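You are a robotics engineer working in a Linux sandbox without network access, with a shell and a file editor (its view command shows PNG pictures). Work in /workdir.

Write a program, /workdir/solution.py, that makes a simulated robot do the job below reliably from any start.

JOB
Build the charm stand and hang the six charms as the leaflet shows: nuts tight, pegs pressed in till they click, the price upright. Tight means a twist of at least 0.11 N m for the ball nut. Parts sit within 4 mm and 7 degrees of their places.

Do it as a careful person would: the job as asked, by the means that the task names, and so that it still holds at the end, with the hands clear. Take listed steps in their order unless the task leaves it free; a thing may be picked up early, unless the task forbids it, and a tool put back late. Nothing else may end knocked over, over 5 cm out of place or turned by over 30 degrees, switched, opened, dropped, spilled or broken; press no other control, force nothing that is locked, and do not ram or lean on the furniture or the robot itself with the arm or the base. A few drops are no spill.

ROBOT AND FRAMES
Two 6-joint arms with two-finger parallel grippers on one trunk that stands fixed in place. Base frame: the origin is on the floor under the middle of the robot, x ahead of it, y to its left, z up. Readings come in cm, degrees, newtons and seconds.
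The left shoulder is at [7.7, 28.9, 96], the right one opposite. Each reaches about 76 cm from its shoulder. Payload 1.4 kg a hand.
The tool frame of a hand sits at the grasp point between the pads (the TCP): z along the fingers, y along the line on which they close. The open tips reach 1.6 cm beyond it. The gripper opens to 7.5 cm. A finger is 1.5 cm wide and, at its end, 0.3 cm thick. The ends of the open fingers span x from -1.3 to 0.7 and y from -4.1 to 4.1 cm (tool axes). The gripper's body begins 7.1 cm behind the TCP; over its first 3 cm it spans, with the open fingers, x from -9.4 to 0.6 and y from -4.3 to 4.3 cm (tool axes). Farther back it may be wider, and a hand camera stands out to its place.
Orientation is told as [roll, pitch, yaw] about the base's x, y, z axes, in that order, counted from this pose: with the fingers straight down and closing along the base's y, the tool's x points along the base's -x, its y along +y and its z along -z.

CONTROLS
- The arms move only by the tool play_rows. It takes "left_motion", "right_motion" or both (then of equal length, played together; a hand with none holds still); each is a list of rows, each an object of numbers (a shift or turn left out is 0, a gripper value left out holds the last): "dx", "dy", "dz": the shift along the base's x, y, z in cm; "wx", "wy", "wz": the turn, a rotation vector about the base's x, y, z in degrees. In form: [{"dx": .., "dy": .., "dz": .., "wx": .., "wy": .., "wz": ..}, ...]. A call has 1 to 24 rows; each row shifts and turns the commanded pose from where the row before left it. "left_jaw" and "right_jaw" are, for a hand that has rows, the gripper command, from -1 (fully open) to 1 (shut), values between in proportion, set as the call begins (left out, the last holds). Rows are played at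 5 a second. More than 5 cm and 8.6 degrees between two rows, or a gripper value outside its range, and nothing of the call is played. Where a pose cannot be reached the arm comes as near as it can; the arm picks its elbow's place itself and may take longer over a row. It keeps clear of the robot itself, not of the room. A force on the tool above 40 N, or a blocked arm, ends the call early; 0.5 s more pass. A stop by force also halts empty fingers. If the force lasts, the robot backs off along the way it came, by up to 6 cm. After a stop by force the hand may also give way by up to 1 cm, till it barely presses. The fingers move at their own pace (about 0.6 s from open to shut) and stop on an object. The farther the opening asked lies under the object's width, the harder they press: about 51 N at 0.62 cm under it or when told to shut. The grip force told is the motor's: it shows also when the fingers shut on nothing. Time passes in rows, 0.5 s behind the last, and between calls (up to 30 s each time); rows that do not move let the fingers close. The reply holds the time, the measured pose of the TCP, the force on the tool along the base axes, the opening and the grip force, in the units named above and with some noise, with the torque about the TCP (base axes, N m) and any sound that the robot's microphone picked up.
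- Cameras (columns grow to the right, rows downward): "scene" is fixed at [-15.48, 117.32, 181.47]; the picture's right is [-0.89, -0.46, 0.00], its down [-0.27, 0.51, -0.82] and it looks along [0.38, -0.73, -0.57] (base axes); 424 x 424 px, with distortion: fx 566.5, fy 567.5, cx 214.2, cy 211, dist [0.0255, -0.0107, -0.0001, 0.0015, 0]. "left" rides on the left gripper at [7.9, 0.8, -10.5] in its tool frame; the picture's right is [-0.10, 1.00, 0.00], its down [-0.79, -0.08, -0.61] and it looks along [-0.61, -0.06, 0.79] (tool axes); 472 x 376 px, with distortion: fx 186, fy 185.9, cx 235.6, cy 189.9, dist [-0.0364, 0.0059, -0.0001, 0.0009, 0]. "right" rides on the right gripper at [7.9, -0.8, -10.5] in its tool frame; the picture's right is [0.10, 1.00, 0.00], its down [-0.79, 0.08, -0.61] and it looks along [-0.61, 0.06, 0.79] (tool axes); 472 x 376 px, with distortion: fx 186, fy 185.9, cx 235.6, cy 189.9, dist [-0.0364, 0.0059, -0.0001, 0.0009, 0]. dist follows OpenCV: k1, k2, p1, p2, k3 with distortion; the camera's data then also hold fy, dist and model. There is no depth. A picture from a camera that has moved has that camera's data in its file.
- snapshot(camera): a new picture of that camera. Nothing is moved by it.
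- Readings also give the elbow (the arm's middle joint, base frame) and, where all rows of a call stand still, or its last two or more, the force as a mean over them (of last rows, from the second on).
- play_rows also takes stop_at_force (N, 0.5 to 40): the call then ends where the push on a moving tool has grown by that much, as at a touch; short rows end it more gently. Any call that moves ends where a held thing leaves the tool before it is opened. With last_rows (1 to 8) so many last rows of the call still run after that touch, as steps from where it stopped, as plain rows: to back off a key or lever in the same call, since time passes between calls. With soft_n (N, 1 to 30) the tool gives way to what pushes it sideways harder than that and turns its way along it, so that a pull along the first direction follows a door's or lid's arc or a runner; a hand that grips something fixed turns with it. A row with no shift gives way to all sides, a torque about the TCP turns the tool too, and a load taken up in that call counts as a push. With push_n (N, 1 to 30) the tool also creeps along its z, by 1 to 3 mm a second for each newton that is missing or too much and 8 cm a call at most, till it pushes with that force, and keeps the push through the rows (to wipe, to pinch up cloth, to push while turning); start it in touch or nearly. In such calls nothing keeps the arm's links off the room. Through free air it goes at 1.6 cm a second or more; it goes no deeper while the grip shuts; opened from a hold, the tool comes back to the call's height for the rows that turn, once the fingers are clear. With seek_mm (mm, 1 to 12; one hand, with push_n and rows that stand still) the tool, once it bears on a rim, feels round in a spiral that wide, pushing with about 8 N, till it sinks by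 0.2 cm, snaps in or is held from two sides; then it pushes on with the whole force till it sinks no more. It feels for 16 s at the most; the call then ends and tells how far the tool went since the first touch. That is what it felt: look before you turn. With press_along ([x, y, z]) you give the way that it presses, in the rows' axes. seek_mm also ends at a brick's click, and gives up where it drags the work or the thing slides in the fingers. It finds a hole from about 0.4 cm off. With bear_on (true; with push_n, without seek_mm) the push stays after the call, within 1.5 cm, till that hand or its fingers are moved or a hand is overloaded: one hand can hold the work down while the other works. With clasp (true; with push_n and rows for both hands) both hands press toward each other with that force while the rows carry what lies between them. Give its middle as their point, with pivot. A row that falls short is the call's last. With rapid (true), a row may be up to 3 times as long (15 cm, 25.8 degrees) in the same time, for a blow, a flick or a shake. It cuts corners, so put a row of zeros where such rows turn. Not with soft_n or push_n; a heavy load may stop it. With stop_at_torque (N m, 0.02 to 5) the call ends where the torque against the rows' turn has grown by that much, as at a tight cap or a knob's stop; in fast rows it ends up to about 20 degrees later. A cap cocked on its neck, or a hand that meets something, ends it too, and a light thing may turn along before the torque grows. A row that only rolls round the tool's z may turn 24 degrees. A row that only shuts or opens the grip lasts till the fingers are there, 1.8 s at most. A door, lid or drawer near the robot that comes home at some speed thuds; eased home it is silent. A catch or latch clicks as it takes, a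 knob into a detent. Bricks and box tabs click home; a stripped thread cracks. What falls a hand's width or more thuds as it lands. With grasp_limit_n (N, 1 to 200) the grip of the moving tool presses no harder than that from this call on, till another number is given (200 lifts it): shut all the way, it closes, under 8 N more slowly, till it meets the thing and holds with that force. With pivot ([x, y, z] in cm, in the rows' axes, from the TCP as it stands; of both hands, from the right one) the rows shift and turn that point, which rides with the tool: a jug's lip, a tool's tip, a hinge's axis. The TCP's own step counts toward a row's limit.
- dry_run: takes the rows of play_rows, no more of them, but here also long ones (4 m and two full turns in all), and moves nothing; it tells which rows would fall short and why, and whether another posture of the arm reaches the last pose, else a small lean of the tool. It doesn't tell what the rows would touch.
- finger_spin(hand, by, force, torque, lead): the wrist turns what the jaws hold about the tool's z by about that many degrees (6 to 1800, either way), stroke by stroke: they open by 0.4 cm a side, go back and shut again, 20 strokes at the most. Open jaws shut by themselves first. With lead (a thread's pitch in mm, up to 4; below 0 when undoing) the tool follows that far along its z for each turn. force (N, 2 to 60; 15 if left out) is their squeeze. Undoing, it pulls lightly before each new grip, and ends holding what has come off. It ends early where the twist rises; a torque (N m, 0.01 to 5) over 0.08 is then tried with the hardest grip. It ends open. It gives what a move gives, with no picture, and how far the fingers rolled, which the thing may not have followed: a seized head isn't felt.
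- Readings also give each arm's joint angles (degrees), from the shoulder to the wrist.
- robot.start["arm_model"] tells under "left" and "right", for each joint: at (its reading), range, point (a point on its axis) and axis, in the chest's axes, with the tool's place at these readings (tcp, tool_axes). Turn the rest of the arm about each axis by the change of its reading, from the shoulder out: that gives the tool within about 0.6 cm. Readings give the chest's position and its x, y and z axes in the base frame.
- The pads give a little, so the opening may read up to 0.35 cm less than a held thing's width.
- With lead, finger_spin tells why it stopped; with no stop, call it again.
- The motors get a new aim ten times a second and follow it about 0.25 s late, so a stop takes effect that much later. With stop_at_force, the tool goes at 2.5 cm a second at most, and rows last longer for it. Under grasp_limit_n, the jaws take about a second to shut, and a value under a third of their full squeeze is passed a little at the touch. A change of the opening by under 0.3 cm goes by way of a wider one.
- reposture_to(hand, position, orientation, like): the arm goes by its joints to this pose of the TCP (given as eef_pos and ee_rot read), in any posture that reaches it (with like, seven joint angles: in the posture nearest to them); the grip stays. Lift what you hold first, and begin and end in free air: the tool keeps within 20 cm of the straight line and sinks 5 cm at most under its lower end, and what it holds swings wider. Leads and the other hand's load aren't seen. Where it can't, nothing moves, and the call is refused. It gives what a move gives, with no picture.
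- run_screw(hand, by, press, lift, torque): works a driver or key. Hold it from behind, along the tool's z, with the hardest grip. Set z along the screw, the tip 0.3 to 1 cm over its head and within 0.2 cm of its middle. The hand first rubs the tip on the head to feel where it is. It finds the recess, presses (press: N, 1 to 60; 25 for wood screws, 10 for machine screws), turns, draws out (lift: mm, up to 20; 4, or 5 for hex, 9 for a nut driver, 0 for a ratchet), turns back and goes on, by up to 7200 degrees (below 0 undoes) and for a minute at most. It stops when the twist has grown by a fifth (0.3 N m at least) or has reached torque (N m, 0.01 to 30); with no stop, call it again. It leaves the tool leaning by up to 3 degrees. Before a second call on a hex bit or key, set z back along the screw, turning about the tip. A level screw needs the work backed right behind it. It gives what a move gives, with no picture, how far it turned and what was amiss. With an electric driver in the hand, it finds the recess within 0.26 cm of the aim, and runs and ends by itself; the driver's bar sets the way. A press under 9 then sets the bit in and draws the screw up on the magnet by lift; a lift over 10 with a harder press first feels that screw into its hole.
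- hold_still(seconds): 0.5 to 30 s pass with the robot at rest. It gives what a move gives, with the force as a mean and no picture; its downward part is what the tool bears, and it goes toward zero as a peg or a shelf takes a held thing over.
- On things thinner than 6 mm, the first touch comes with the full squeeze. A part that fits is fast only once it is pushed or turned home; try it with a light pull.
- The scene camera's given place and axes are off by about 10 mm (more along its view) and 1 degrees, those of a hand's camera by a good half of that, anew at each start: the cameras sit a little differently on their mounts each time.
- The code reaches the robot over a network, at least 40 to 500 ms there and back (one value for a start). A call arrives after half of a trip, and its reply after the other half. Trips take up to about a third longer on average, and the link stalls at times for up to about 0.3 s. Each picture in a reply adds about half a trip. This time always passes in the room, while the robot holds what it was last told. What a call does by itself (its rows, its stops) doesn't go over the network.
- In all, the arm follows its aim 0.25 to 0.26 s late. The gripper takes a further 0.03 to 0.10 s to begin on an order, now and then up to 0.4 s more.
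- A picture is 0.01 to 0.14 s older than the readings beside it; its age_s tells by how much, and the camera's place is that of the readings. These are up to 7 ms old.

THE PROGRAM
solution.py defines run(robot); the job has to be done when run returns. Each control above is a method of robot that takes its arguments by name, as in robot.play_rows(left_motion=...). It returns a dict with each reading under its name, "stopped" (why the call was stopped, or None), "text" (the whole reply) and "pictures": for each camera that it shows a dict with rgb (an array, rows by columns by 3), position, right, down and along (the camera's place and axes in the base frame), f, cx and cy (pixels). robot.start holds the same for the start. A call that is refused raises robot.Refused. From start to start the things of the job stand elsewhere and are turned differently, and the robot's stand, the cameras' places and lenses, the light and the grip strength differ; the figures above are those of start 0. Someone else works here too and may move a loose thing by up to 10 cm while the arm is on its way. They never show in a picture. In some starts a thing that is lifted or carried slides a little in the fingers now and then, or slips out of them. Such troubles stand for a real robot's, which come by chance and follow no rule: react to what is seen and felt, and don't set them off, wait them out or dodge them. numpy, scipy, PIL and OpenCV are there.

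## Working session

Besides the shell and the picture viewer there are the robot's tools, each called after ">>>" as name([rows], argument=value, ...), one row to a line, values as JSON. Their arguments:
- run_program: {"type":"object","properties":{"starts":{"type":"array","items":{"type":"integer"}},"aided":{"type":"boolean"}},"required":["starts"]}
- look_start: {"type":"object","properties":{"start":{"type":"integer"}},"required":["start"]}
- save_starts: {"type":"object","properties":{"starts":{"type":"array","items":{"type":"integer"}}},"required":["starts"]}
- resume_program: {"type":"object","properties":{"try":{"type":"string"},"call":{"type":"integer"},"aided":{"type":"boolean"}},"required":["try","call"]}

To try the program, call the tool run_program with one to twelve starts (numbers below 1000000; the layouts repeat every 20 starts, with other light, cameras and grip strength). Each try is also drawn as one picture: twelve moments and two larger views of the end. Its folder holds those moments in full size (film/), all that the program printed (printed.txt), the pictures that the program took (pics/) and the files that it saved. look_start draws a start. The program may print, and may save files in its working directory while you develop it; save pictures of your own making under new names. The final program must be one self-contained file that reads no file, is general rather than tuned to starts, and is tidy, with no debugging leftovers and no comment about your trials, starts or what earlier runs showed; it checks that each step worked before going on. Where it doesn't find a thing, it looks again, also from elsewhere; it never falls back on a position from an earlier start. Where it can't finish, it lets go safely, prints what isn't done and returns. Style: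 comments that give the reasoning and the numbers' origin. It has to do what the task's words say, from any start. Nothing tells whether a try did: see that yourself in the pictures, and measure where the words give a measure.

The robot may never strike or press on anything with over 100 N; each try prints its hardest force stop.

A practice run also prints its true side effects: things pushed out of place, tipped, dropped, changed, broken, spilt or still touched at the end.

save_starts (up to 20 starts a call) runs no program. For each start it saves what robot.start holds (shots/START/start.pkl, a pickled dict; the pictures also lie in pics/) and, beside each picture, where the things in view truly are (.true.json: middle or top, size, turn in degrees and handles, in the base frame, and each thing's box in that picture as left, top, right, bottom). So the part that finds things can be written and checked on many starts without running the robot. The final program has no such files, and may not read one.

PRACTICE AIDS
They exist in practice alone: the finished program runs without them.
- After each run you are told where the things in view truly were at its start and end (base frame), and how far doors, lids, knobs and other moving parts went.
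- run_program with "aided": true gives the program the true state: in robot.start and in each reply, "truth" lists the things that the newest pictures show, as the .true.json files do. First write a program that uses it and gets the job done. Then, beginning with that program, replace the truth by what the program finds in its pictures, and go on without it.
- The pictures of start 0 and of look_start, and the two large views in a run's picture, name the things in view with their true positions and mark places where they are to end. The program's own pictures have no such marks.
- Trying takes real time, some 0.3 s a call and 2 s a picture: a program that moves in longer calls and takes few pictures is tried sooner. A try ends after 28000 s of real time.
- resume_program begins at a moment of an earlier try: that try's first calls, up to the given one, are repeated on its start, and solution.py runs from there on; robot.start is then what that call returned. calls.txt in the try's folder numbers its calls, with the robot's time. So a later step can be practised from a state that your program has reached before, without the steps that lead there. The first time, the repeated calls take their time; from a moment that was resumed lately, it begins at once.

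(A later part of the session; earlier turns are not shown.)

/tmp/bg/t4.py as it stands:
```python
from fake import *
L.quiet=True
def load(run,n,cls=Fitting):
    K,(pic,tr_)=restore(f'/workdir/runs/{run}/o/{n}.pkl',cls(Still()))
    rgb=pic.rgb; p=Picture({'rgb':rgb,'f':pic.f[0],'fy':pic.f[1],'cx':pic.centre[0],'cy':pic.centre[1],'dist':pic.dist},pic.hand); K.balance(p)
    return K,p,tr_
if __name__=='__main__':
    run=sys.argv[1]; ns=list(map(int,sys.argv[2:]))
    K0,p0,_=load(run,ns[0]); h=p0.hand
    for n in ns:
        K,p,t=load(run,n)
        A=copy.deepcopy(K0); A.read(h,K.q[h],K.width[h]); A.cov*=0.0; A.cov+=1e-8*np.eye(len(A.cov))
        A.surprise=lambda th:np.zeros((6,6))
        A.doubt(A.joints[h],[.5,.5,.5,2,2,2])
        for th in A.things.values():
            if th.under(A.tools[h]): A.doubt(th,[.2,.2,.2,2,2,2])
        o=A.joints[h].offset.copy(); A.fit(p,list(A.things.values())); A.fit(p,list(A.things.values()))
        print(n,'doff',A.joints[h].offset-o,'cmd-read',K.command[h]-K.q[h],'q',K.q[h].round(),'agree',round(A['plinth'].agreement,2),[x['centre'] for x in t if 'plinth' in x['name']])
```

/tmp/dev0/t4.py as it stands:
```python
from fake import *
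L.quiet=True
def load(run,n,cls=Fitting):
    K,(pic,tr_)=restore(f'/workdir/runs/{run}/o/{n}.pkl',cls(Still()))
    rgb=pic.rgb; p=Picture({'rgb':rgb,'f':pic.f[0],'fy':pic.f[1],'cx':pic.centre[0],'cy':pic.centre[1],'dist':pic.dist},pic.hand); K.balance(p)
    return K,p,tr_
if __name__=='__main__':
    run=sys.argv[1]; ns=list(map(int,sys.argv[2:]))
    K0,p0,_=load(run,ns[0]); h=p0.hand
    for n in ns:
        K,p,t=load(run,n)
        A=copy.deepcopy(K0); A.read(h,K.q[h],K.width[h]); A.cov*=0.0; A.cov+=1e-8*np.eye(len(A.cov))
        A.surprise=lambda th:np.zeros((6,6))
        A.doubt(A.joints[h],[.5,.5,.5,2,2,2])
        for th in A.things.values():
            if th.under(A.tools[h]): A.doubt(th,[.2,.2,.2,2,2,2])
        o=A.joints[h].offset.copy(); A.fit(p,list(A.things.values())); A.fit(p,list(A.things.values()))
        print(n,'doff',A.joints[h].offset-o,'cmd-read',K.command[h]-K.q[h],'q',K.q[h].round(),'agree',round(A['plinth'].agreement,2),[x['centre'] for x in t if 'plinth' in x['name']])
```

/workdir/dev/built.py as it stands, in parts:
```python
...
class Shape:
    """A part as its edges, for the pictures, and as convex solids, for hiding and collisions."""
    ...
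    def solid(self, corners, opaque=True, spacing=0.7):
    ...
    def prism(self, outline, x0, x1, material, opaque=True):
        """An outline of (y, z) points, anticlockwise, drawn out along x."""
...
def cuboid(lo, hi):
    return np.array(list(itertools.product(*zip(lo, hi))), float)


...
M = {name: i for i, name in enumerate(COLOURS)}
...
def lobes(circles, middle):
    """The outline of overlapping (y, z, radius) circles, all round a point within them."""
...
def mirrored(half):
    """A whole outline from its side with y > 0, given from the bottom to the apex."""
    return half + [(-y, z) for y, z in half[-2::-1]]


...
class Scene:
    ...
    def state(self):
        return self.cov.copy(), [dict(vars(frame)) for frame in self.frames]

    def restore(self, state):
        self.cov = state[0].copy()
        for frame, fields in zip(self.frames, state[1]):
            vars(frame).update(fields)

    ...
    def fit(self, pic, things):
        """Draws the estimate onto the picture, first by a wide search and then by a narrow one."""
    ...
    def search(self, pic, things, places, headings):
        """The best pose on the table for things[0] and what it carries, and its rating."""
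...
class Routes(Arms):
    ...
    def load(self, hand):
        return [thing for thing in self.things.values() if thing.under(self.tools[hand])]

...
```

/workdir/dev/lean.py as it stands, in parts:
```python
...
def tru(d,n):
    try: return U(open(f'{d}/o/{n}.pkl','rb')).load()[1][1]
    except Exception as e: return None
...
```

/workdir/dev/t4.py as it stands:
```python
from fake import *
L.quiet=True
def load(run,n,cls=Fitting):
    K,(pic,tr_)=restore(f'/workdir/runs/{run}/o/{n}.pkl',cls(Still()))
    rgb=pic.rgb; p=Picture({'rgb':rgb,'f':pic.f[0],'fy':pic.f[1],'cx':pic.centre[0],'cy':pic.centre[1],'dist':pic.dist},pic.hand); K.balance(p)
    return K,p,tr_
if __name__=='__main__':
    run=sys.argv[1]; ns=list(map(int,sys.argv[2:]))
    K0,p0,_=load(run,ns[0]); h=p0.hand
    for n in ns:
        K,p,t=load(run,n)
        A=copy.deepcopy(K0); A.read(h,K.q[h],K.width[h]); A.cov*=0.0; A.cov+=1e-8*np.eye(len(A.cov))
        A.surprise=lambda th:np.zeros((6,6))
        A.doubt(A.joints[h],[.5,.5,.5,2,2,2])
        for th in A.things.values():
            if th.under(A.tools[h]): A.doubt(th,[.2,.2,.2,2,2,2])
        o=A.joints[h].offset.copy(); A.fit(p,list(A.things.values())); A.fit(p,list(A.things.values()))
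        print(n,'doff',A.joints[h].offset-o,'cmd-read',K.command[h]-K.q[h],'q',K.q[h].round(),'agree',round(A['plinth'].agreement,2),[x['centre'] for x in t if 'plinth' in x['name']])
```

```bash
cd /workdir/dev; export NOBUILD=1; cat > t27.py <<'E'
from t4 import *
import built
def star(outer,inner,blunt,c=-3.48):
    return [(r*math.cos(math.radians(t+d)),c+r*math.sin(math.radians(t+d))) for t in range(90,450,72) for d,r in ((-blunt,outer),(blunt,outer),(36,inner))]
def test(name,cases,outs):
    D=[load('043_start'+r,n,Job) for r,n in cases]
    for tag,o in outs.items():
        sh=Shape().prism(o,-.4,.4,M[name],opaque=False); sh.solid(cuboid((-0.4,-0.6,-4.0),(0.4,0.6,-2.9))); out=[]; ag=[]
        for K,p,t in D:
            s=K.state(); K[name].shape=sh; a=K[name].local.copy(); K.fit(p,list(K.things.values())); out.append((K[name].local-a)[:3,3]); ag.append(K[name].agreement); K.restore(s)
        print(name,tag,np.array(out)[:,2].round(2),np.mean(out,0),np.mean(ag).round(2))
test('star',[('100',289),('101',285),('103',306),('107',243),('109',249),('114',309),('116',285),('118',299)],{p:star(*p) for p in [(1.62,.84,3.5),(1.62,.85,3.5,-3.42),(1.64,.83,3,-3.44),(1.6,.87,4,-3.42)]})
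test('cloud',[('100',323),('101',311),('103',332),('107',269),('109',275),('114',355)],{c:lobes([(.87,c,.68),(-.87,c,.68),(0,c+.7,.87),(0,c,.68),(.45,c,.68),(-.45,c,.68)],np.array([0,-3.2])) for c in (-3.4,-3.35)})
test('house',[('100',362),('101',350),('103',371),('107',308),('113',315),('114',394),('116',350)],{p:mirrored([(p[0],p[1]),(p[0],p[2]),(p[3],p[2]),(0,-1.8)]) for p in [(1.25,-4.8,-3.4,1.6),(1.2,-4.75,-3.3,1.58),(1.22,-4.75,-3.25,1.6),(1.2,-4.8,-3.3,1.6)]})
E
python3 t27.py
```

```text
star (1.62, 0.84, 3.5) [-0.09  0.13  0.1  -0.04  0.09  0.39  0.24  0.14] [-0.09  0.01  0.12] 0.97
star (1.62, 0.85, 3.5, -3.42) [-0.05  0.18  0.18 -0.01  0.14  0.46  0.31  0.18] [-0.05  0.02  0.17] 0.96
star (1.64, 0.83, 3, -3.44) [-0.1   0.12  0.1  -0.05  0.06  0.34  0.31  0.14] [-0.04  0.02  0.11] 0.97
star (1.6, 0.87, 4, -3.42) [-0.01  0.24  0.19  0.02  0.18  0.57  0.39  0.22] [-0.07  0.02  0.22] 0.96
cloud -3.4 [ 0.13  0.07 -0.04  0.07  0.15  0.04] [-0.07 -0.    0.07] 0.85
cloud -3.35 [ 0.11  0.07 -0.02  0.09  0.19  0.02] [-0.03 -0.    0.08] 0.88
house (1.25, -4.8, -3.4, 1.6) [0.02 0.28 0.1  0.01 0.57 0.73 0.01] [-0.18  0.07  0.25] 0.74
house (1.2, -4.75, -3.3, 1.58) [ 0.18  0.5   0.14 -0.05  0.4   0.51 -0.  ] [-0.15  0.07  0.24] 0.82
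house (1.22, -4.75, -3.25, 1.6) [0.21 0.3  0.05 0.27 0.5  0.53 0.1 ] [-0.1   0.07  0.28] 0.83
house (1.2, -4.8, -3.3, 1.6) [0.18 0.58 0.04 0.03 0.55 0.61 0.07] [-0.17  0.07  0.3 ] 0.81
```

```bash
cd /workdir; awk '/STEP star/,/STEP butterfly/' runs/043_start114/log.txt | grep -E "PLAN|askew|ring|FAILED|PLACED|STEP|clasp|!!" | cut -c1-230; echo; awk '/STEP star/,/STEP butterfly/' runs/043_start116/log.txt | grep -E "PLAN|askew|FAILED|PLACED|STEP|!!" | cut -c1-260
```

```text
[1092|2285] STEP star
[1092|2285]   askew 0.0
[1092|2285] PLAN star right 0.38 [-0.56  0.    0.23] [ 0.87  0.   -0.5 ] NoneType []
[1099|2303]   clasp star right 2.71 of 2.8
[1101|2305] PLAN star right 0 [0.25 0.03 0.22] [ 0.9  -0.02 -0.44] Grip []
[1110|2327]   clasp star left 0.76 of 0.8
[1115|2340] PLAN star left 0 [-0.   -0.63 -3.93] [-0.    0.65  0.76] Grip []
[1124|2357]   clasp star right 2.71 of 2.8
[1129|2368] PLAN star right 0 [-0.45  0.03  0.03] [1.   0.   0.04] NoneType [np.float64(1.0290428811333525)]
[1139|2390]   ring [-0.81  0.17 -0.02]
[1144|2396]   ring [ 1.18 -0.02 -0.16]
[1147|2398]   ring [ 0.11  0.02 -0.  ]
[1153|2406] PLACED star 89 0.73 [0.02 0.11 0.  ] [ 1.5   0.06 -0.18] [(55.3, 9.4, 87.0, -97.0, 4)] [(55.1, -2.1, 74.9, -93.0, 0)]
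[1153|2406] STEP flower
[1153|2406]   askew 0.0
[1153|2406] PLAN flower right 0.86 [-0.45  0.    0.41] [ 0.64  0.   -0.77] NoneType []
[1161|2424]   clasp flower right 2.71 of 2.8
[1163|2427] PLAN flower right 0 [-0.31 -0.    0.5 ] [ 0.63  0.   -0.78] NoneType [np.float64(2.801440071385561)]
[1171|2444]   ring [-0.55 -0.1  -0.14]
[1174|2448]   ring [ 1.28 -0.05 -0.06]
[1180|2455]   ring [-0.41 -0.19 -0.93]
[1180|2455] FAILED hang ('flower',) the ring isn't round the peg hang
[1190|2473]   askew 0.0
[1190|2473] PLAN flower right 0 [-0.27 -0.    0.44] [ 0.64 -0.   -0.77] NoneType [np.float64(2.001352696258472)]
[1197|2489]   ring [-0.66 -0.17 -0.05]
[1200|2492]   ring [ 1.36 -0.04 -0.07]
[1203|2496]   ring [ 0.07  0.12 -0.03]
[1210|2504] PLACED flower 90 0.64 [-0.13  0.03 -0.02] [ 0.46 -0.13  0.03] [(54.2, 4.8, 86.9, -92.0, 1)] [(54.6, -2.1, 74.9, -92.0, 0)]
[1210|2504] STEP cloud
[1210|2504]   askew 0.0
[1210|2504] PLAN cloud right 0.3 [-0.45  0.    0.41] [ 0.64  0.   -0.77] NoneType []
[1217|2520]   clasp cloud right 2.71 of 2.8
[1219|2522] PLAN cloud right 0 [-0.59 -0.02  0.5 ] [ 0.62 -0.01 -0.79] NoneType [np.float64(0.18040972443434872)]
[1228|2540]   ring [-0.51  0.06  0.2 ]
[1233|2546]   ring [ 1.19  0.07 -0.15]
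[1236|2549]   ring [-0.03  0.06 -0.12]
[1242|2556] PLACED cloud 64 0.89 [-0.03  0.06 -0.03] [ 0.87 -0.09 -0.02] [(54.3, 0.3, 87.4, -92.0, 1)] [(54.6, -2.1, 74.9, -92.0, 0)]
[1242|2556] STEP butterfly

[1029|1919] STEP star
[1029|1919]   askew 0.0
[1029|1919] PLAN star right 0.3 [-0.56  0.    0.23] [ 0.87  0.   -0.5 ] NoneType []
[1037|1932] PLAN star right 0 [-0.04 -0.02  0.26] [ 0.88 -0.01 -0.48] NoneType [np.float64(2.9362582923124956)]
[1058|1963] PLACED star 90 0.86 [-0.25 -0.07 -0.08] [-1.34  0.13  0.39] [(59.8, 10.7, 87.0, -60.0, 2)] [(64.3, 0.3, 74.9, -69.0, 0)]
[1058|1963] STEP flower
[1058|1963]   askew 0.0
[1058|1963] PLAN flower right 0.6 [-0.51  0.    0.32] [ 0.77  0.   -0.64] NoneType []
[1067|1978] PLAN flower right 0 [-0.4  -0.03  0.4 ] [ 0.76 -0.01 -0.65] NoneType [np.float64(1.4195822952605446)]
[1089|2004] PLACED flower 80 0.81 [ 0.08  0.05 -0.11] [ 0.78 -0.11  0.26] [(61.8, 6.9, 86.9, -69.0, 2)] [(64.5, 0.5, 74.9, -70.0, 0)]
[1089|2004] STEP cloud
[1089|2004]   askew 0.0
[1089|2004] PLAN cloud right 0.3 [-0.51  0.    0.32] [ 0.77  0.   -0.64] NoneType []
[1098|2019] PLAN cloud right 0 [-0.72  0.02  0.24] [ 0.75  0.01 -0.66] NoneType [np.float64(0.6741766783574598)]
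[1122|2046] PLACED cloud 69 0.88 [-0.61 -0.03 -0.17] [-0.34  0.2   2.15] [(62.9, 2.3, 87.3, -62.0, 1)] [(64.5, 0.5, 74.9, -70.0, 0)]
[1122|2046] STEP butterfly
```

```bash
cd /workdir/dev; cat > t28.py <<'E'
from lean import *
import os
for d in sorted(glob.glob(f'/workdir/runs/{sys.argv[1]}*')):
    step=''; prev={}; out=[]; placed=set()
    for l in open(d+'/log.txt'):
        m=re.search(r'\] STEP (.*)',l)
        if m: step=m[1]
        m=re.search(r'PLACED (star|flower|cloud|butterfly|tree|house)',l)
        if m: placed.add(m[1])
        m=re.search(r'\[(\d+)\|\d+\] LOOK (\d+)',l)
        if m and placed:
            t=tru(d,int(m[2])) or []; P=[x for x in t if 'plinth' in x['name']]
            for x in t:
                n=x['name'].split()[0]
                if n in placed and P:
                    a=np.radians((P[0]['yaw']+180)%180-90); dd=np.array(x['centre'])-P[0]['centre']; u=dd[0]*np.cos(a)+dd[1]*np.sin(a)+.5
                    y=(x['yaw']-P[0]['yaw']+90)%180-90
                    if n not in prev or abs(y-prev[n][0])>3 or abs(u-prev[n][1])>.35: out.append(f'{n[:4]} {y:.0f}/{u:.1f}'+(f'@{step[:4]}{m[1]}' if n in prev else '')); prev[n]=y,u
    print(d[-3:],' | '.join(out))
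E
python3 t28.py 043
```

```text
100 star -1/0.8 | flow -1/0.1 | clou 2/0.4 | butt 0/0.2 | tree 2/-0.1 | hous 1/0.0
101 star -2/0.1 | flow 0/0.1 | clou 1/-0.1 | butt 0/0.3 | tree 2/-0.1 | hous 3/0.0 | star -1/-0.3@head1253 | flow 0/-0.3@head1253 | butt 0/-0.1@head1253 | tree 2/-0.5@head1253 | clou 2/-0.5@head1259 | hous 3/-0.4@head1259
103 star 3/0.1 | flow 0/0.0 | clou 0/0.3 | butt 0/0.1 | tree 1/-0.2 | butt -2/-0.3@hous1286 | hous 1/-0.2 | star 3/-0.3@head1312 | flow 0/-0.4@head1312 | clou 0/-0.2@head1312 | tree 2/-0.7@head1312
107 star 0/-0.1 | flow 0/0.2 | clou 3/0.3 | butt 1/-0.0 | tree 0/0.1 | hous 4/0.3
109 star 7/0.3 | flow 1/-0.1
111 
112 
113 star 4/-0.1 | flow 4/-0.2 | clou 0/0.2 | butt 0/0.1 | tree 0/-0.1 | hous 0/-0.2
114 star -4/0.1 | star -8/-0.7@flow1185 | flow 0/-0.1 | star -14/-0.7@clou1232 | star -19/-0.9@clou1235 | clou 0/0.1 | butt 1/0.2 | tree 3/-0.1 | hous 1/-0.3 | clou 1/-0.3@head1365 | butt 1/-0.2@head1365 | tree 4/-0.5@head1365 | hous 1/-0.7@head1365 | flow 0/-0.5@head1371
115 
116 star 9/0.0 | star 19/-0.1@flow1078 | star 29/-0.1@flow1081 | flow 1/0.2 | clou 8/-0.4 | butt -1/0.2 | flow 7/0.1@tree1174 | butt -8/0.3@tree1174 | tree 0/-0.3 | hous 2/-0.1 | star 33/-0.4@head1286
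118 star 3/0.1 | flow -2/0.0 | clou -1/0.1 | butt -2/0.2
```

```bash
cd /workdir && wc -l src/*.py && cat src/10_geometry.py src/20_shapes.py src/30_parts.py
```

```text
   160 src/10_geometry.py
   142 src/20_shapes.py
   143 src/30_parts.py
   539 src/40_vision.py
    86 src/45_finding.py
   240 src/50_arms.py
   181 src/55_routes.py
   202 src/60_grips.py
   211 src/65_looking.py
   220 src/70_handling.py
   336 src/75_fitting.py
   103 src/80_nuts.py
   145 src/85_pegs.py
   229 src/90_job.py
  2937 total
import contextlib
import itertools
import math
import re
from collections import namedtuple

import cv2
import numpy as np
from scipy.optimize import linear_sum_assignment
from scipy.sparse.csgraph import dijkstra
from scipy.spatial import ConvexHull
from scipy.spatial.transform import Rotation

cv2.setNumThreads(1)

# ---------------------------------------------------------------- geometry
# Lengths are cm and angles degrees. A pose is a 4 x 4 matrix.

X, Y, Z = np.eye(3)
DOWN = np.diag([-1.0, 1.0, -1.0])  # the tool's axes at roll = pitch = yaw = 0
HANDS = ("left", "right")
SIDE = {"left": 1, "right": -1}
OTHER = {"left": "right", "right": "left"}
TABLE = 74.0  # height of the table top, triangulated with the hand cameras


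def norm(v):
    return float(np.linalg.norm(v))


def unit(v):
    v = np.asarray(v, float)
    return v / np.maximum(np.linalg.norm(v, axis=-1, keepdims=True), 1e-12)


def rot(v):
    """The turn that a rotation vector stands for."""
    return cv2.Rodrigues(np.radians(np.asarray(v, float)))[0]


def rotvec(R):
    return Rotation.from_matrix(R[:3, :3]).as_rotvec(degrees=True)


def pose(p=(0, 0, 0), R=None):
    T = np.eye(4)
    T[:3, 3] = p
    if R is not None:
        T[:3, :3] = R
    return T


def inv(T):
    return pose(-T[:3, :3].T @ T[:3, 3], T[:3, :3].T)


def apply(T, P):
    return np.asarray(P, float) @ T[:3, :3].T + T[:3, 3]


def shifted(T, d):
    return pose(T[:3, 3] + d, T[:3, :3])


def turned(T, w, about):
    """T turned by the rotation vector w round a point."""
    R = rot(w)
    return pose(R @ (T[:3, 3] - about) + about, R @ T[:3, :3])


def between(A, B, s):
    """The pose at the share s of the straight way from A to B."""
    w = rotvec(B[:3, :3] @ A[:3, :3].T)
    return pose(A[:3, 3] + s * (B[:3, 3] - A[:3, 3]), rot(s * w) @ A[:3, :3])


def gap(A, B):
    """Distance and angle between two poses."""
    return norm(A[:3, 3] - B[:3, 3]), norm(rotvec(A[:3, :3] @ B[:3, :3].T))


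def heading(T):
    return math.degrees(math.atan2(T[1, 0] - T[0, 1], T[0, 0] + T[1, 1]))


def wrap(angle, period=360.0):
    return (angle + period / 2) % period - period / 2


def flat(x, y, yaw, z=TABLE):
    return pose([x, y, z], rot([0, 0, yaw]))


def tool(p, yaw=0.0, lean=0.0, roll=0.0):
    """A tool pose whose fingers lean from straight down towards the heading yaw."""
    return pose(p, rot([0, 0, yaw]) @ rot([0, -lean, 0]) @ DOWN @ rot([0, 0, roll]))


# ---------------------------------------------------------------- kinematics
# Link lengths and ranges are those of robot.start["arm_model"]. Its third joint
# is a dummy and is left out, so a posture has six angles.

UPPER, FORE, BEND = 26.4, 25.224, 13.76  # the elbow is straight at a reading of BEND
WRIST, HAND, CRANK = 7.4, 16.63, 4.4     # the TCP lies CRANK beside the roll axis
# The ranges that are used: the shoulder leans back only so far that the elbow stays over
# the robot's own stand, and the elbow stays short of straight.
JOINT_MIN = np.array([-85.0, -35, BEND + 8, -86, 6, -116])
JOINT_MAX = np.array([85.0, 116, 165, 86, 174, 116])


def arm_base(hand):
    return np.array([6.0, 30.0 * SIDE[hand], 96.0])


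def posture(hand, T):
    """Joint angles for a tool pose, or for each of an array of them. Beyond reach the elbow is straight."""
    s = SIDE[hand]
    x, y, z, p = (np.moveaxis(T[..., :3, i], -1, 0) for i in range(4))
    w = ((p - HAND * z - CRANK * x).T - arm_base(hand)).T
    az = np.arctan2(w[1], w[0])
    ca, sa = np.cos(az), np.sin(az)
    lean = np.arctan2(z[0] * ca + z[1] * sa, -z[2])
    side = np.arcsin(np.clip(z[1] * ca - z[0] * sa, -1, 1))
    r = np.hypot(w[0], w[1]) - 2.0 - WRIST * np.sin(lean)
    h = w[2] + WRIST * np.cos(lean)
    elbow = np.arccos(np.clip((r * r + h * h - UPPER ** 2 - FORE ** 2) / (2 * UPPER * FORE), -1, 1))
    shoulder = np.arctan2(r, h) - np.arctan2(FORE * np.sin(elbow), UPPER + FORE * np.cos(elbow))
    axis5 = np.array([np.cos(lean) * ca, np.cos(lean) * sa, np.sin(lean)])
    roll = np.arctan2((y * axis5).sum(0), -(x * axis5).sum(0))
    q = np.degrees(np.stack([-s * az, shoulder, elbow, -lean - shoulder - elbow, s * side, -s * roll], -1))
    return q + [0, 0, BEND, 180 - BEND, 90, 0]


def leeway(q):
    """How far a posture, or each of many, is from the nearest end of a joint's range."""
    return np.minimum(q - JOINT_MIN, JOINT_MAX - q).min(-1)


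def chain(hand, q):
    """The tool's pose at a posture, and a point and the direction of each joint's axis."""
    s = SIDE[hand]
    lean = 180 - q[1] - q[2] - q[3]
    a, b = math.radians(q[1]), math.radians(q[1] + q[2] - BEND)
    swing = rot([0, 0, -s * q[0]])
    out, across = swing[:, 0], swing[:, 1]
    leaned = swing @ rot([0, -lean, 0])
    R = leaned @ rot([s * (q[4] - 90), 0, 0]) @ DOWN @ rot([0, 0, -s * q[5]])
    shoulder = arm_base(hand) + 2.0 * out
    elbow = shoulder + UPPER * (math.sin(a) * out + math.cos(a) * Z)
    wrist = elbow + FORE * (math.sin(b) * out + math.cos(b) * Z)
    cross = wrist - WRIST * leaned[:, 2]
    T = pose(cross + HAND * R[:, 2] + CRANK * R[:, 0], R)
    points = np.array([arm_base(hand), shoulder, elbow, wrist, cross, cross])
    return T, points, np.array([-s * Z, across, across, across, s * leaned[:, 0], -s * R[:, 2]])


def jacobian(hand, q):
    """Shift (cm) and turn (degrees) of the tool, in base axes, per degree of each joint."""
    T, points, axes = chain(hand, q)
    return np.vstack([np.radians(np.cross(axes, T[:3, 3] - points)).T, axes.T])
# ---------------------------------------------------------------- shapes

OUTLINE, CREASE, HOLE = 0, 1, 2  # kinds of edge


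class Shape:
    """A part as its edges, for the pictures, and as convex solids, for hiding and collisions."""

    def __init__(self):
        self.sharp = np.zeros((0, 16))  # point, tangent, two face normals, length, material, hole?, crease?
        self.lathes = []
        self.solids = []
        self.skin = np.zeros((0, 3))    # points all over the surface
        self.corners = np.zeros((0, 3))

    def line(self, P, D, n1, n2, length, material, hole=False, crease=True):
        columns = [np.broadcast_to(v, P.shape) for v in (P, D, n1, n2)]
        extra = np.broadcast_to([length, material, hole, crease], (len(P), 4))
        self.sharp = np.vstack([self.sharp, np.hstack(columns + [extra])])

    def straight(self, a, b, n1, n2, material, hole=False, crease=True):
        n = int(np.clip(norm(b - a) / 0.12, 2, 70))
        s = (np.arange(n)[:, None] + 1.0) / (n + 1)
        self.line(a + s * (b - a), unit(b - a), n1, n2, norm(b - a) / n, material, hole, crease)

    def solid(self, corners, opaque=True, spacing=0.7):
        corners = np.asarray(corners, float)
        hull = ConvexHull(corners)
        middle = (corners.min(0) + corners.max(0)) / 2
        radius = np.linalg.norm(corners - middle, axis=1).max()
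        self.solids.append((np.unique(hull.equations.round(4), axis=0), middle, radius, opaque))
        self.corners = np.vstack([self.corners, corners[hull.vertices]])
        points = [corners]
        for a, b, c in corners[hull.simplices]:
            n = math.ceil(max(norm(a - b), norm(b - c), norm(c - a)) / spacing)
            i, j = np.nonzero(np.add.outer(np.arange(n + 1), np.arange(n + 1)) <= n)
            points.append(a + np.outer(i / n, b - a) + np.outer(j / n, c - a))
        points = np.vstack(points)
        first = np.unique(np.round(points / spacing), axis=0, return_index=True)[1]
        self.skin = np.vstack([self.skin, points[np.union1d(first, hull.vertices)]])
        return self

    def prism(self, outline, x0, x1, material, opaque=True):
        """An outline of (y, z) points, anticlockwise, drawn out along x."""
        pts = np.array([[0.0, y, z] for y, z in outline])
        normals = unit(np.cross(np.roll(pts, -1, 0) - pts, X))
        for a, b, n, before in zip(pts, np.roll(pts, -1, 0), normals, np.roll(normals, 1, 0)):
            self.straight(a + x0 * X, b + x0 * X, n, -X, material)
            self.straight(a + x1 * X, b + x1 * X, n, X, material)
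            if np.cross(before, n)[0] > 0:
                self.straight(a + x0 * X, a + x1 * X, before, n, material, crease=before @ n < 0.5)
        return self.solid(np.vstack([pts + x0 * X, pts + x1 * X]), opaque)

    def box(self, lo, hi, material):
        corners = [(lo[1], lo[2]), (hi[1], lo[2]), (hi[1], hi[2]), (lo[1], hi[2])]
        return self.prism(corners, lo[0], hi[0], material)

    def slot(self, middle, dx, dy, material):
        """A rectangular opening in a top face."""
        m, a, b = np.asarray(middle, float), X * dx / 2, Y * dy / 2
        for out, along in ((a, b), (-a, b), (b, a), (-b, a)):
            self.straight(m + out - along, m + out + along, Z, unit(out), material, hole=True)
        return self

    def bore(self, middle, normal, radius, material):
        """A round opening in a face."""
        out, along = circle(normal, 20)
        self.line(np.asarray(middle) + radius * out, along, normal, out, math.pi * radius / 10, material, hole=True)
        return self

    def lathe(self, origin, axis, profile, material, ends=(True, True)):
        """A convex turned piece; the profile is (height, radius) points along the axis.

        An end that is False joins another piece and has no rim of its own."""
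        origin, profile = np.asarray(origin, float), np.asarray(profile, float)
        out, along = circle(axis, 28)
        steps = np.diff(profile, axis=0)
        slopes = np.vstack([[-1, 0], unit(steps[:, ::-1] * [-1, 1]), [1, 0]])
        rims = [ends[0]] + [True] * (len(profile) - 2) + [ends[1]]
        for (h, r), a, b, rim in zip(profile, slopes, slopes[1:], rims):
            if rim:
                self.line(origin + h * axis + r * out, along, a[0] * axis + a[1] * out, b[0] * axis + b[1] * out,
                          math.pi * r / 14, material, crease=False)
        rows = []
        for start, step, slope in zip(profile, steps, slopes[1:]):
            n = max(1, round(norm(step) / 0.12))
            rows += [[*(start + step * (i + 0.5) / n), *slope, norm(step) / n] for i in range(n)]
        self.lathes.append((origin, axis, np.array(rows), material))
        return self.solid(np.vstack([origin + h * axis + r * circle(axis, 8)[0] for h, r in profile]))

    def edges(self, eye):
        """Rows of point, tangent, outward direction, length, material and kind, as seen from eye."""
        S = self.sharp
        view = unit(eye - S[:, :3])
        a, b = (S[:, 6:9] * view).sum(1), (S[:, 9:12] * view).sum(1)
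        hole = S[:, 14] > 0
        outline = ~hole & (a * b < 0)
        crease = ~hole & (np.minimum(a, b) > 0.15) & (S[:, 15] > 0)
        keep = outline | crease | (hole & (a > 0.15))
        out = np.where(outline[:, None], S[:, 6:9] * np.abs(b)[:, None] + S[:, 9:12] * np.abs(a)[:, None],
                       S[:, 9:12] - S[:, 6:9] * crease[:, None])
        kind = np.where(hole, HOLE, np.where(outline, OUTLINE, CREASE))
        found = [np.column_stack([S[:, :6], unit(out), S[:, 12:14], kind])[keep]]
        for origin, axis, rows, material in self.lathes:
            height = (eye - origin) @ axis
            u = eye - origin - height * axis
            h, r, nh, nr, length = rows.T
            cos = (nr * r - nh * (height - h)) / np.maximum(nr * norm(u), 1e-9)
            seen = np.abs(cos) < 0.98
            u = unit(u)
            v = np.cross(axis, u)
            h, r, nh, nr, length, cos = (c[seen, None] for c in (h, r, nh, nr, length, cos))
            for sign in (1, -1):
                radial = cos * u + sign * np.sqrt(1 - cos ** 2) * v
                found.append(np.hstack([origin + h * axis + r * radial, nr * axis - nh * radial,
                                        nh * axis + nr * radial, length, 0 * h + material, 0 * h + OUTLINE]))
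        return np.vstack(found)


def circle(axis, n):
    """n directions round an axis, and the tangents there."""
    u = unit(np.cross(axis, Y if abs(axis[1]) < 0.9 else X))
    v = np.cross(axis, u)
    t = np.arange(n)[:, None] * 2 * math.pi / n
    return np.cos(t) * u + np.sin(t) * v, np.cos(t) * v - np.sin(t) * u


def cuboid(lo, hi):
    return np.array(list(itertools.product(*zip(lo, hi))), float)


def blocked(eye, P, planes, grow):
    """Which of the sight lines from eye to the points P pass through a convex solid."""
    way = P - eye
    slope = way @ planes[:, :3].T
    depth = planes[:, :3] @ eye + planes[:, 3] - grow
    t = -depth / np.where(np.abs(slope) < 1e-9, 1e-9, slope)
    enter = np.where(slope <= -1e-9, t, 0.0).max(1)
    leave = np.where(slope > -1e-9, t, np.inf).min(1)
    return np.maximum(enter, 0) < np.minimum(leave, 1 - 0.1 / np.linalg.norm(way, axis=1))


# ---------------------------------------------------------------- the kit
# The sizes come from fitting these shapes to close pictures of the parts. A part's x
# points to the back of the stand, its y to the left as seen from the front, its z up.

# A material's colour is (log R/G, log G/B) relative to the table's, how far that may stray
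# along and across its hue, and the range of its lightness (log G) relative to the table's.
COLOURS = {
    "walnut": (0.26, 0.20, 0.13, 0.055, -1.9, -0.40),
    "oak": (0.18, 0.27, 0.11, 0.040, -1.6, 0.25),
    "birch": (0.125, 0.225, 0.10, 0.040, -1.3, 0.25),
    "teal": (-0.52, 0.07, 0.25, 0.090, -1.2, 0.30),
    "star": (0.21, 0.95, 0.48, 0.110, -1.3, 0.30),
    "flower": (0.44, -0.08, 0.20, 0.085, -1.5, 0.10),
    "cloud": (-0.28, -0.35, 0.27, 0.110, -1.7, 0.10),
    "butterfly": (0.31, -0.36, 0.24, 0.110, -2.0, -0.20),
    "tree": (-0.28, 0.56, 0.30, 0.120, -1.5, 0.10),
    "house": (0.78, 0.21, 0.32, 0.090, -2.0, -0.30),
    "black": (0.03, 0.04, 0.20, 0.130, -4.0, -0.90),
    "white": (0.03, 0.05, 0.14, 0.070, -3.0, 0.60),
    "steel": (0.01, 0.01, 0.16, 0.090, -3.0, 0.60),
}
M = {name: i for i, name in enumerate(COLOURS)}
PALETTE = np.array(list(COLOURS.values()), np.float32)
CHARMS = ("star", "flower", "cloud", "butterfly", "tree", "house")  # the leaflet's order, from the left

POSTS = ("post 0", "post 1")
PLINTH_TOP, POST_X, POST_Y, SLOT_X, SLOT_DEPTH = 1.8, 2.2, 14.2, -3.43, 1.1
TENON, POST, STUD = 1.6, 12.5, 3.3            # lengths of a post's three pieces
RAIL_HEIGHT, PEG_PITCH, PEG_Z, DOWEL_Y = 2.4, 4.6, 1.3, 4.6
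PIN, PEG_END = 1.2, -4.8                      # a peg's ends, from its shoulder
DOWEL, HEADER_HEIGHT, RING = 1.5, 4.5, 1.4    # RING is the outer radius of a charm's ring
RING_HEIGHT = {"star": 5.6, "flower": 5.6, "cloud": 4.8, "butterfly": 5.5, "tree": 5.5, "house": 5.5}
CHARM_SLOTS = [(x, y) for x in (-9.0, 0.0, 9.0) for y in (2.8, -2.8)]
WEIGHT = {"post": 0.45, "rail": 0.9, "header": 0.35, "price": 0.1}  # newtons, from the arm's sag


def kind_of(name):
    return "charm" if name in CHARMS else name.rstrip(" 0123456789")


def peg_y(i):
    return (2.5 - i) * PEG_PITCH


def lobes(circles, middle):
    """The outline of overlapping (y, z, radius) circles, all round a point within them."""
    t = np.radians(np.arange(0, 360, 10))
    rays = np.column_stack([np.cos(t), np.sin(t)])
    c = np.array(circles)
    along = rays @ (c[:, :2] - middle).T
    square = along ** 2 - ((c[:, :2] - middle) ** 2).sum(1) + c[:, 2] ** 2
    return middle + rays * np.where(square > 0, along + np.sqrt(np.abs(square)), 0).max(1)[:, None]


def mirrored(half):
    """A whole outline from its side with y > 0, given from the bottom to the apex."""
    return half + [(-y, z) for y, z in half[-2::-1]]


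def charm_outlines():
    fifths = np.radians(np.arange(90, 450, 36))
    star = [(r * math.cos(t), -3.48 + r * math.sin(t)) for t, r in zip(fifths, itertools.cycle((1.68, 0.75)))]
    petals = [(1.05 * math.cos(t), -3.45 + 1.05 * math.sin(t), 0.6) for t in fifths[::2]]
    wings = [(s * y, z, r) for s in (1, -1) for y, z, r in ((0.78, -2.7, 0.82), (0.65, -4.15, 0.65))]
    puffs = [(0.9, -3.4, 0.7), (-0.9, -3.4, 0.7), (0, -2.7, 0.9), (0, -3.4, 0.7)]
    return {"star": star,
            "flower": lobes(petals + [(0, -3.45, 0.9)], np.array([0, -3.45])),
            "cloud": lobes(puffs, np.array([0, -3.2])),
            "butterfly": lobes(wings + [(0, -3.3, 0.8)], np.array([0, -3.3])),
            "tree": mirrored([(1.6, -4.8), (0.75, -3.6), (1.2, -3.6), (0, -1.8)]),
            "house": mirrored([(1.25, -4.8), (1.25, -3.4), (1.6, -3.4), (0, -1.8)])}


def kit_shapes():
    walnut, oak, birch = M["walnut"], M["oak"], M["birch"]
    origin = np.zeros(3)
    plinth = Shape().box((-5, -16.2, 0), (5, 16.2, PLINTH_TOP), walnut).slot((SLOT_X, 0, PLINTH_TOP), 0.6, 6.13, walnut)
    rail = Shape().box((-0.9, -16, 0), (0.9, 16, RAIL_HEIGHT), oak)
    header = Shape().box((-0.5, -6.2, 0), (0.5, 6.2, HEADER_HEIGHT), M["teal"])
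    for s in (1, -1):
        plinth.slot((POST_X, s * POST_Y, PLINTH_TOP), 1.23, 1.23, walnut)
        rail.bore((0, s * POST_Y, RAIL_HEIGHT), Z, 0.32, oak).bore((0, s * DOWEL_Y, RAIL_HEIGHT), Z, 0.31, oak)
        header.lathe((0, s * DOWEL_Y, 0), Z, [(-DOWEL, 0.28), (0, 0.28)], walnut, (True, False))
    for i in range(6):
        rail.bore((-0.9, peg_y(i), PEG_Z), -X, 0.3, oak)
    post = Shape().box((-0.9, -0.9, 0), (0.9, 0.9, POST), M["white"]).box((-0.57, -0.57, -TENON), (0.57, 0.57, 0), oak)
    post.lathe(origin, Z, [(POST, 0.28), (POST + STUD, 0.28)], M["steel"], (False, True))
    peg = Shape().lathe(origin, X, [(0, 0.26), (PIN - 0.1, 0.26), (PIN, 0.2)], walnut, (False, True))
    peg.lathe(origin, X, [(-3.6, 0.41), (0, 0.41)], walnut, (False, True))
    peg.lathe(origin, X, [(PEG_END, 0.45), (-4.55, 0.7), (-3.85, 0.7), (-3.6, 0.45)], walnut)
    ball = [(1.1 + 1.3 * math.sin(a), 1.3 * math.cos(a)) for a in np.radians(np.linspace(-57.8, 67.4, 8))]
    charm_rack = Shape().box((-11, -5.5, 0), (11, 5.5, 2.0), birch)
    for x, y in CHARM_SLOTS:
        charm_rack.slot((x, y, 2.0), 1.0, 3.5, birch)
    shapes = {"plinth": plinth, "rail": rail, "header": header, "post": post, "peg": peg, "charm rack": charm_rack,
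              "nut": Shape().lathe(origin, Z, ball, walnut),
              "price": Shape().box((-0.25, -3, 0), (0.25, 3, 4.8), M["black"]),
              "kit rack": Shape().box((-2, -6.4, 0), (18.5, 6.4, 2.4), birch),
              "peg rack": Shape().box((-1.23, -12.5, 0), (1.23, 12.5, 1.35), birch)}
    for _, y, _ in RACKS["peg rack"].values():  # the ribs beside each groove
        shapes["peg rack"].solid(cuboid((-1.23, y - 0.75, 1.35), (1.23, y + 0.75, 1.75)), opaque=False)
    hoop = circle(X, 10)[0] * RING
    for name, outline in charm_outlines().items():
        shapes[name] = Shape().prism(outline, -0.4, 0.4, M[name], opaque=False)
        shapes[name].solid(cuboid((-0.4, -0.6, -4.0), (0.4, 0.6, -2.9)))
        shapes[name].solid(np.vstack([hoop - 0.12 * X, hoop + 0.12 * X]), opaque=False)
    return shapes


# What each rack holds, and where. The charms' slots are told apart by colour.
RACKS = {"kit rack": {"price": (0, 0, 1.3), "header": (8, 0, 2.4), "post 0": (16.5, 3.5, 2.4), "post 1": (16.5, -3.5, 2.4)},
         "peg rack": {f"peg {i}": (2.19, (2.5 - i) * 4.2, 1.86) for i in range(6)}}

# A finger's two edges that stand out against the room in its own camera's picture, from
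# the tip back, with y counted outward from the pad.
FINGER_OUTER = [(0.67, 0.12, 1.67), (0.67, 0.43, 0.01), (0.73, 0.67, -1.49), (0.74, 1.63, -3.79)]
FINGER_INNER = [(-0.33, 0.02, 1.78), (-1.79, 0.0, 0.13), (-4.1, 0.16, -2.49)]


def finger_shape(s):
    """The finger on the side s of the tool's y: a triangular plate that thins towards its tip."""
    def layers(*rows):
        return [(x, s * y, z) for z, back, inner, outer in rows for x in (back, 0.7) for y in (inner, outer)]

    shape = Shape().solid(layers((1.7, -0.4, 0, 0.2), (-1.5, -3.25, 0.05, 0.75)), spacing=0.45)
    shape.solid(layers((-1.5, -3.25, 0.05, 0.75), (-3, -4.9, 0.15, 1.4)))
    shape.solid(layers((-3, -4.9, 0.15, 1.4), (-4.5, -9.4, 0.2, 2.3), (-6, -9.4, 0.2, 2.6)), spacing=1.0)
    for edge, out in ((FINGER_OUTER, s * Y), (FINGER_INNER, -s * Y)):
        points = np.array(edge) * [1, s, 1]
            shape.straight(a, b, out + 3 * X - 3 * Z, out - 3 * X + 3 * Z, M["black"])
    return shape


def palm_shape():
    """The gripper's slides and motor, and the hand camera on its stalk."""
    ring = circle(Z, 10)[0] * 3.0 - CRANK * X
    shape = Shape().solid(cuboid((-9.4, -4.6, -8.3), (0.6, 4.6, -5.8)), spacing=1.1)
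    shape.solid(np.vstack([ring - 8.3 * Z, ring - 20 * Z]), spacing=1.4)
    shape.solid(cuboid((6.8, -2.0, -12.6), (9.6, 2.0, -9.7)), opaque=False, spacing=1.1)
    return shape.solid(cuboid((-1.5, -1, -11.6), (6.8, 1, -10.6)), opaque=False, spacing=1.1)
```

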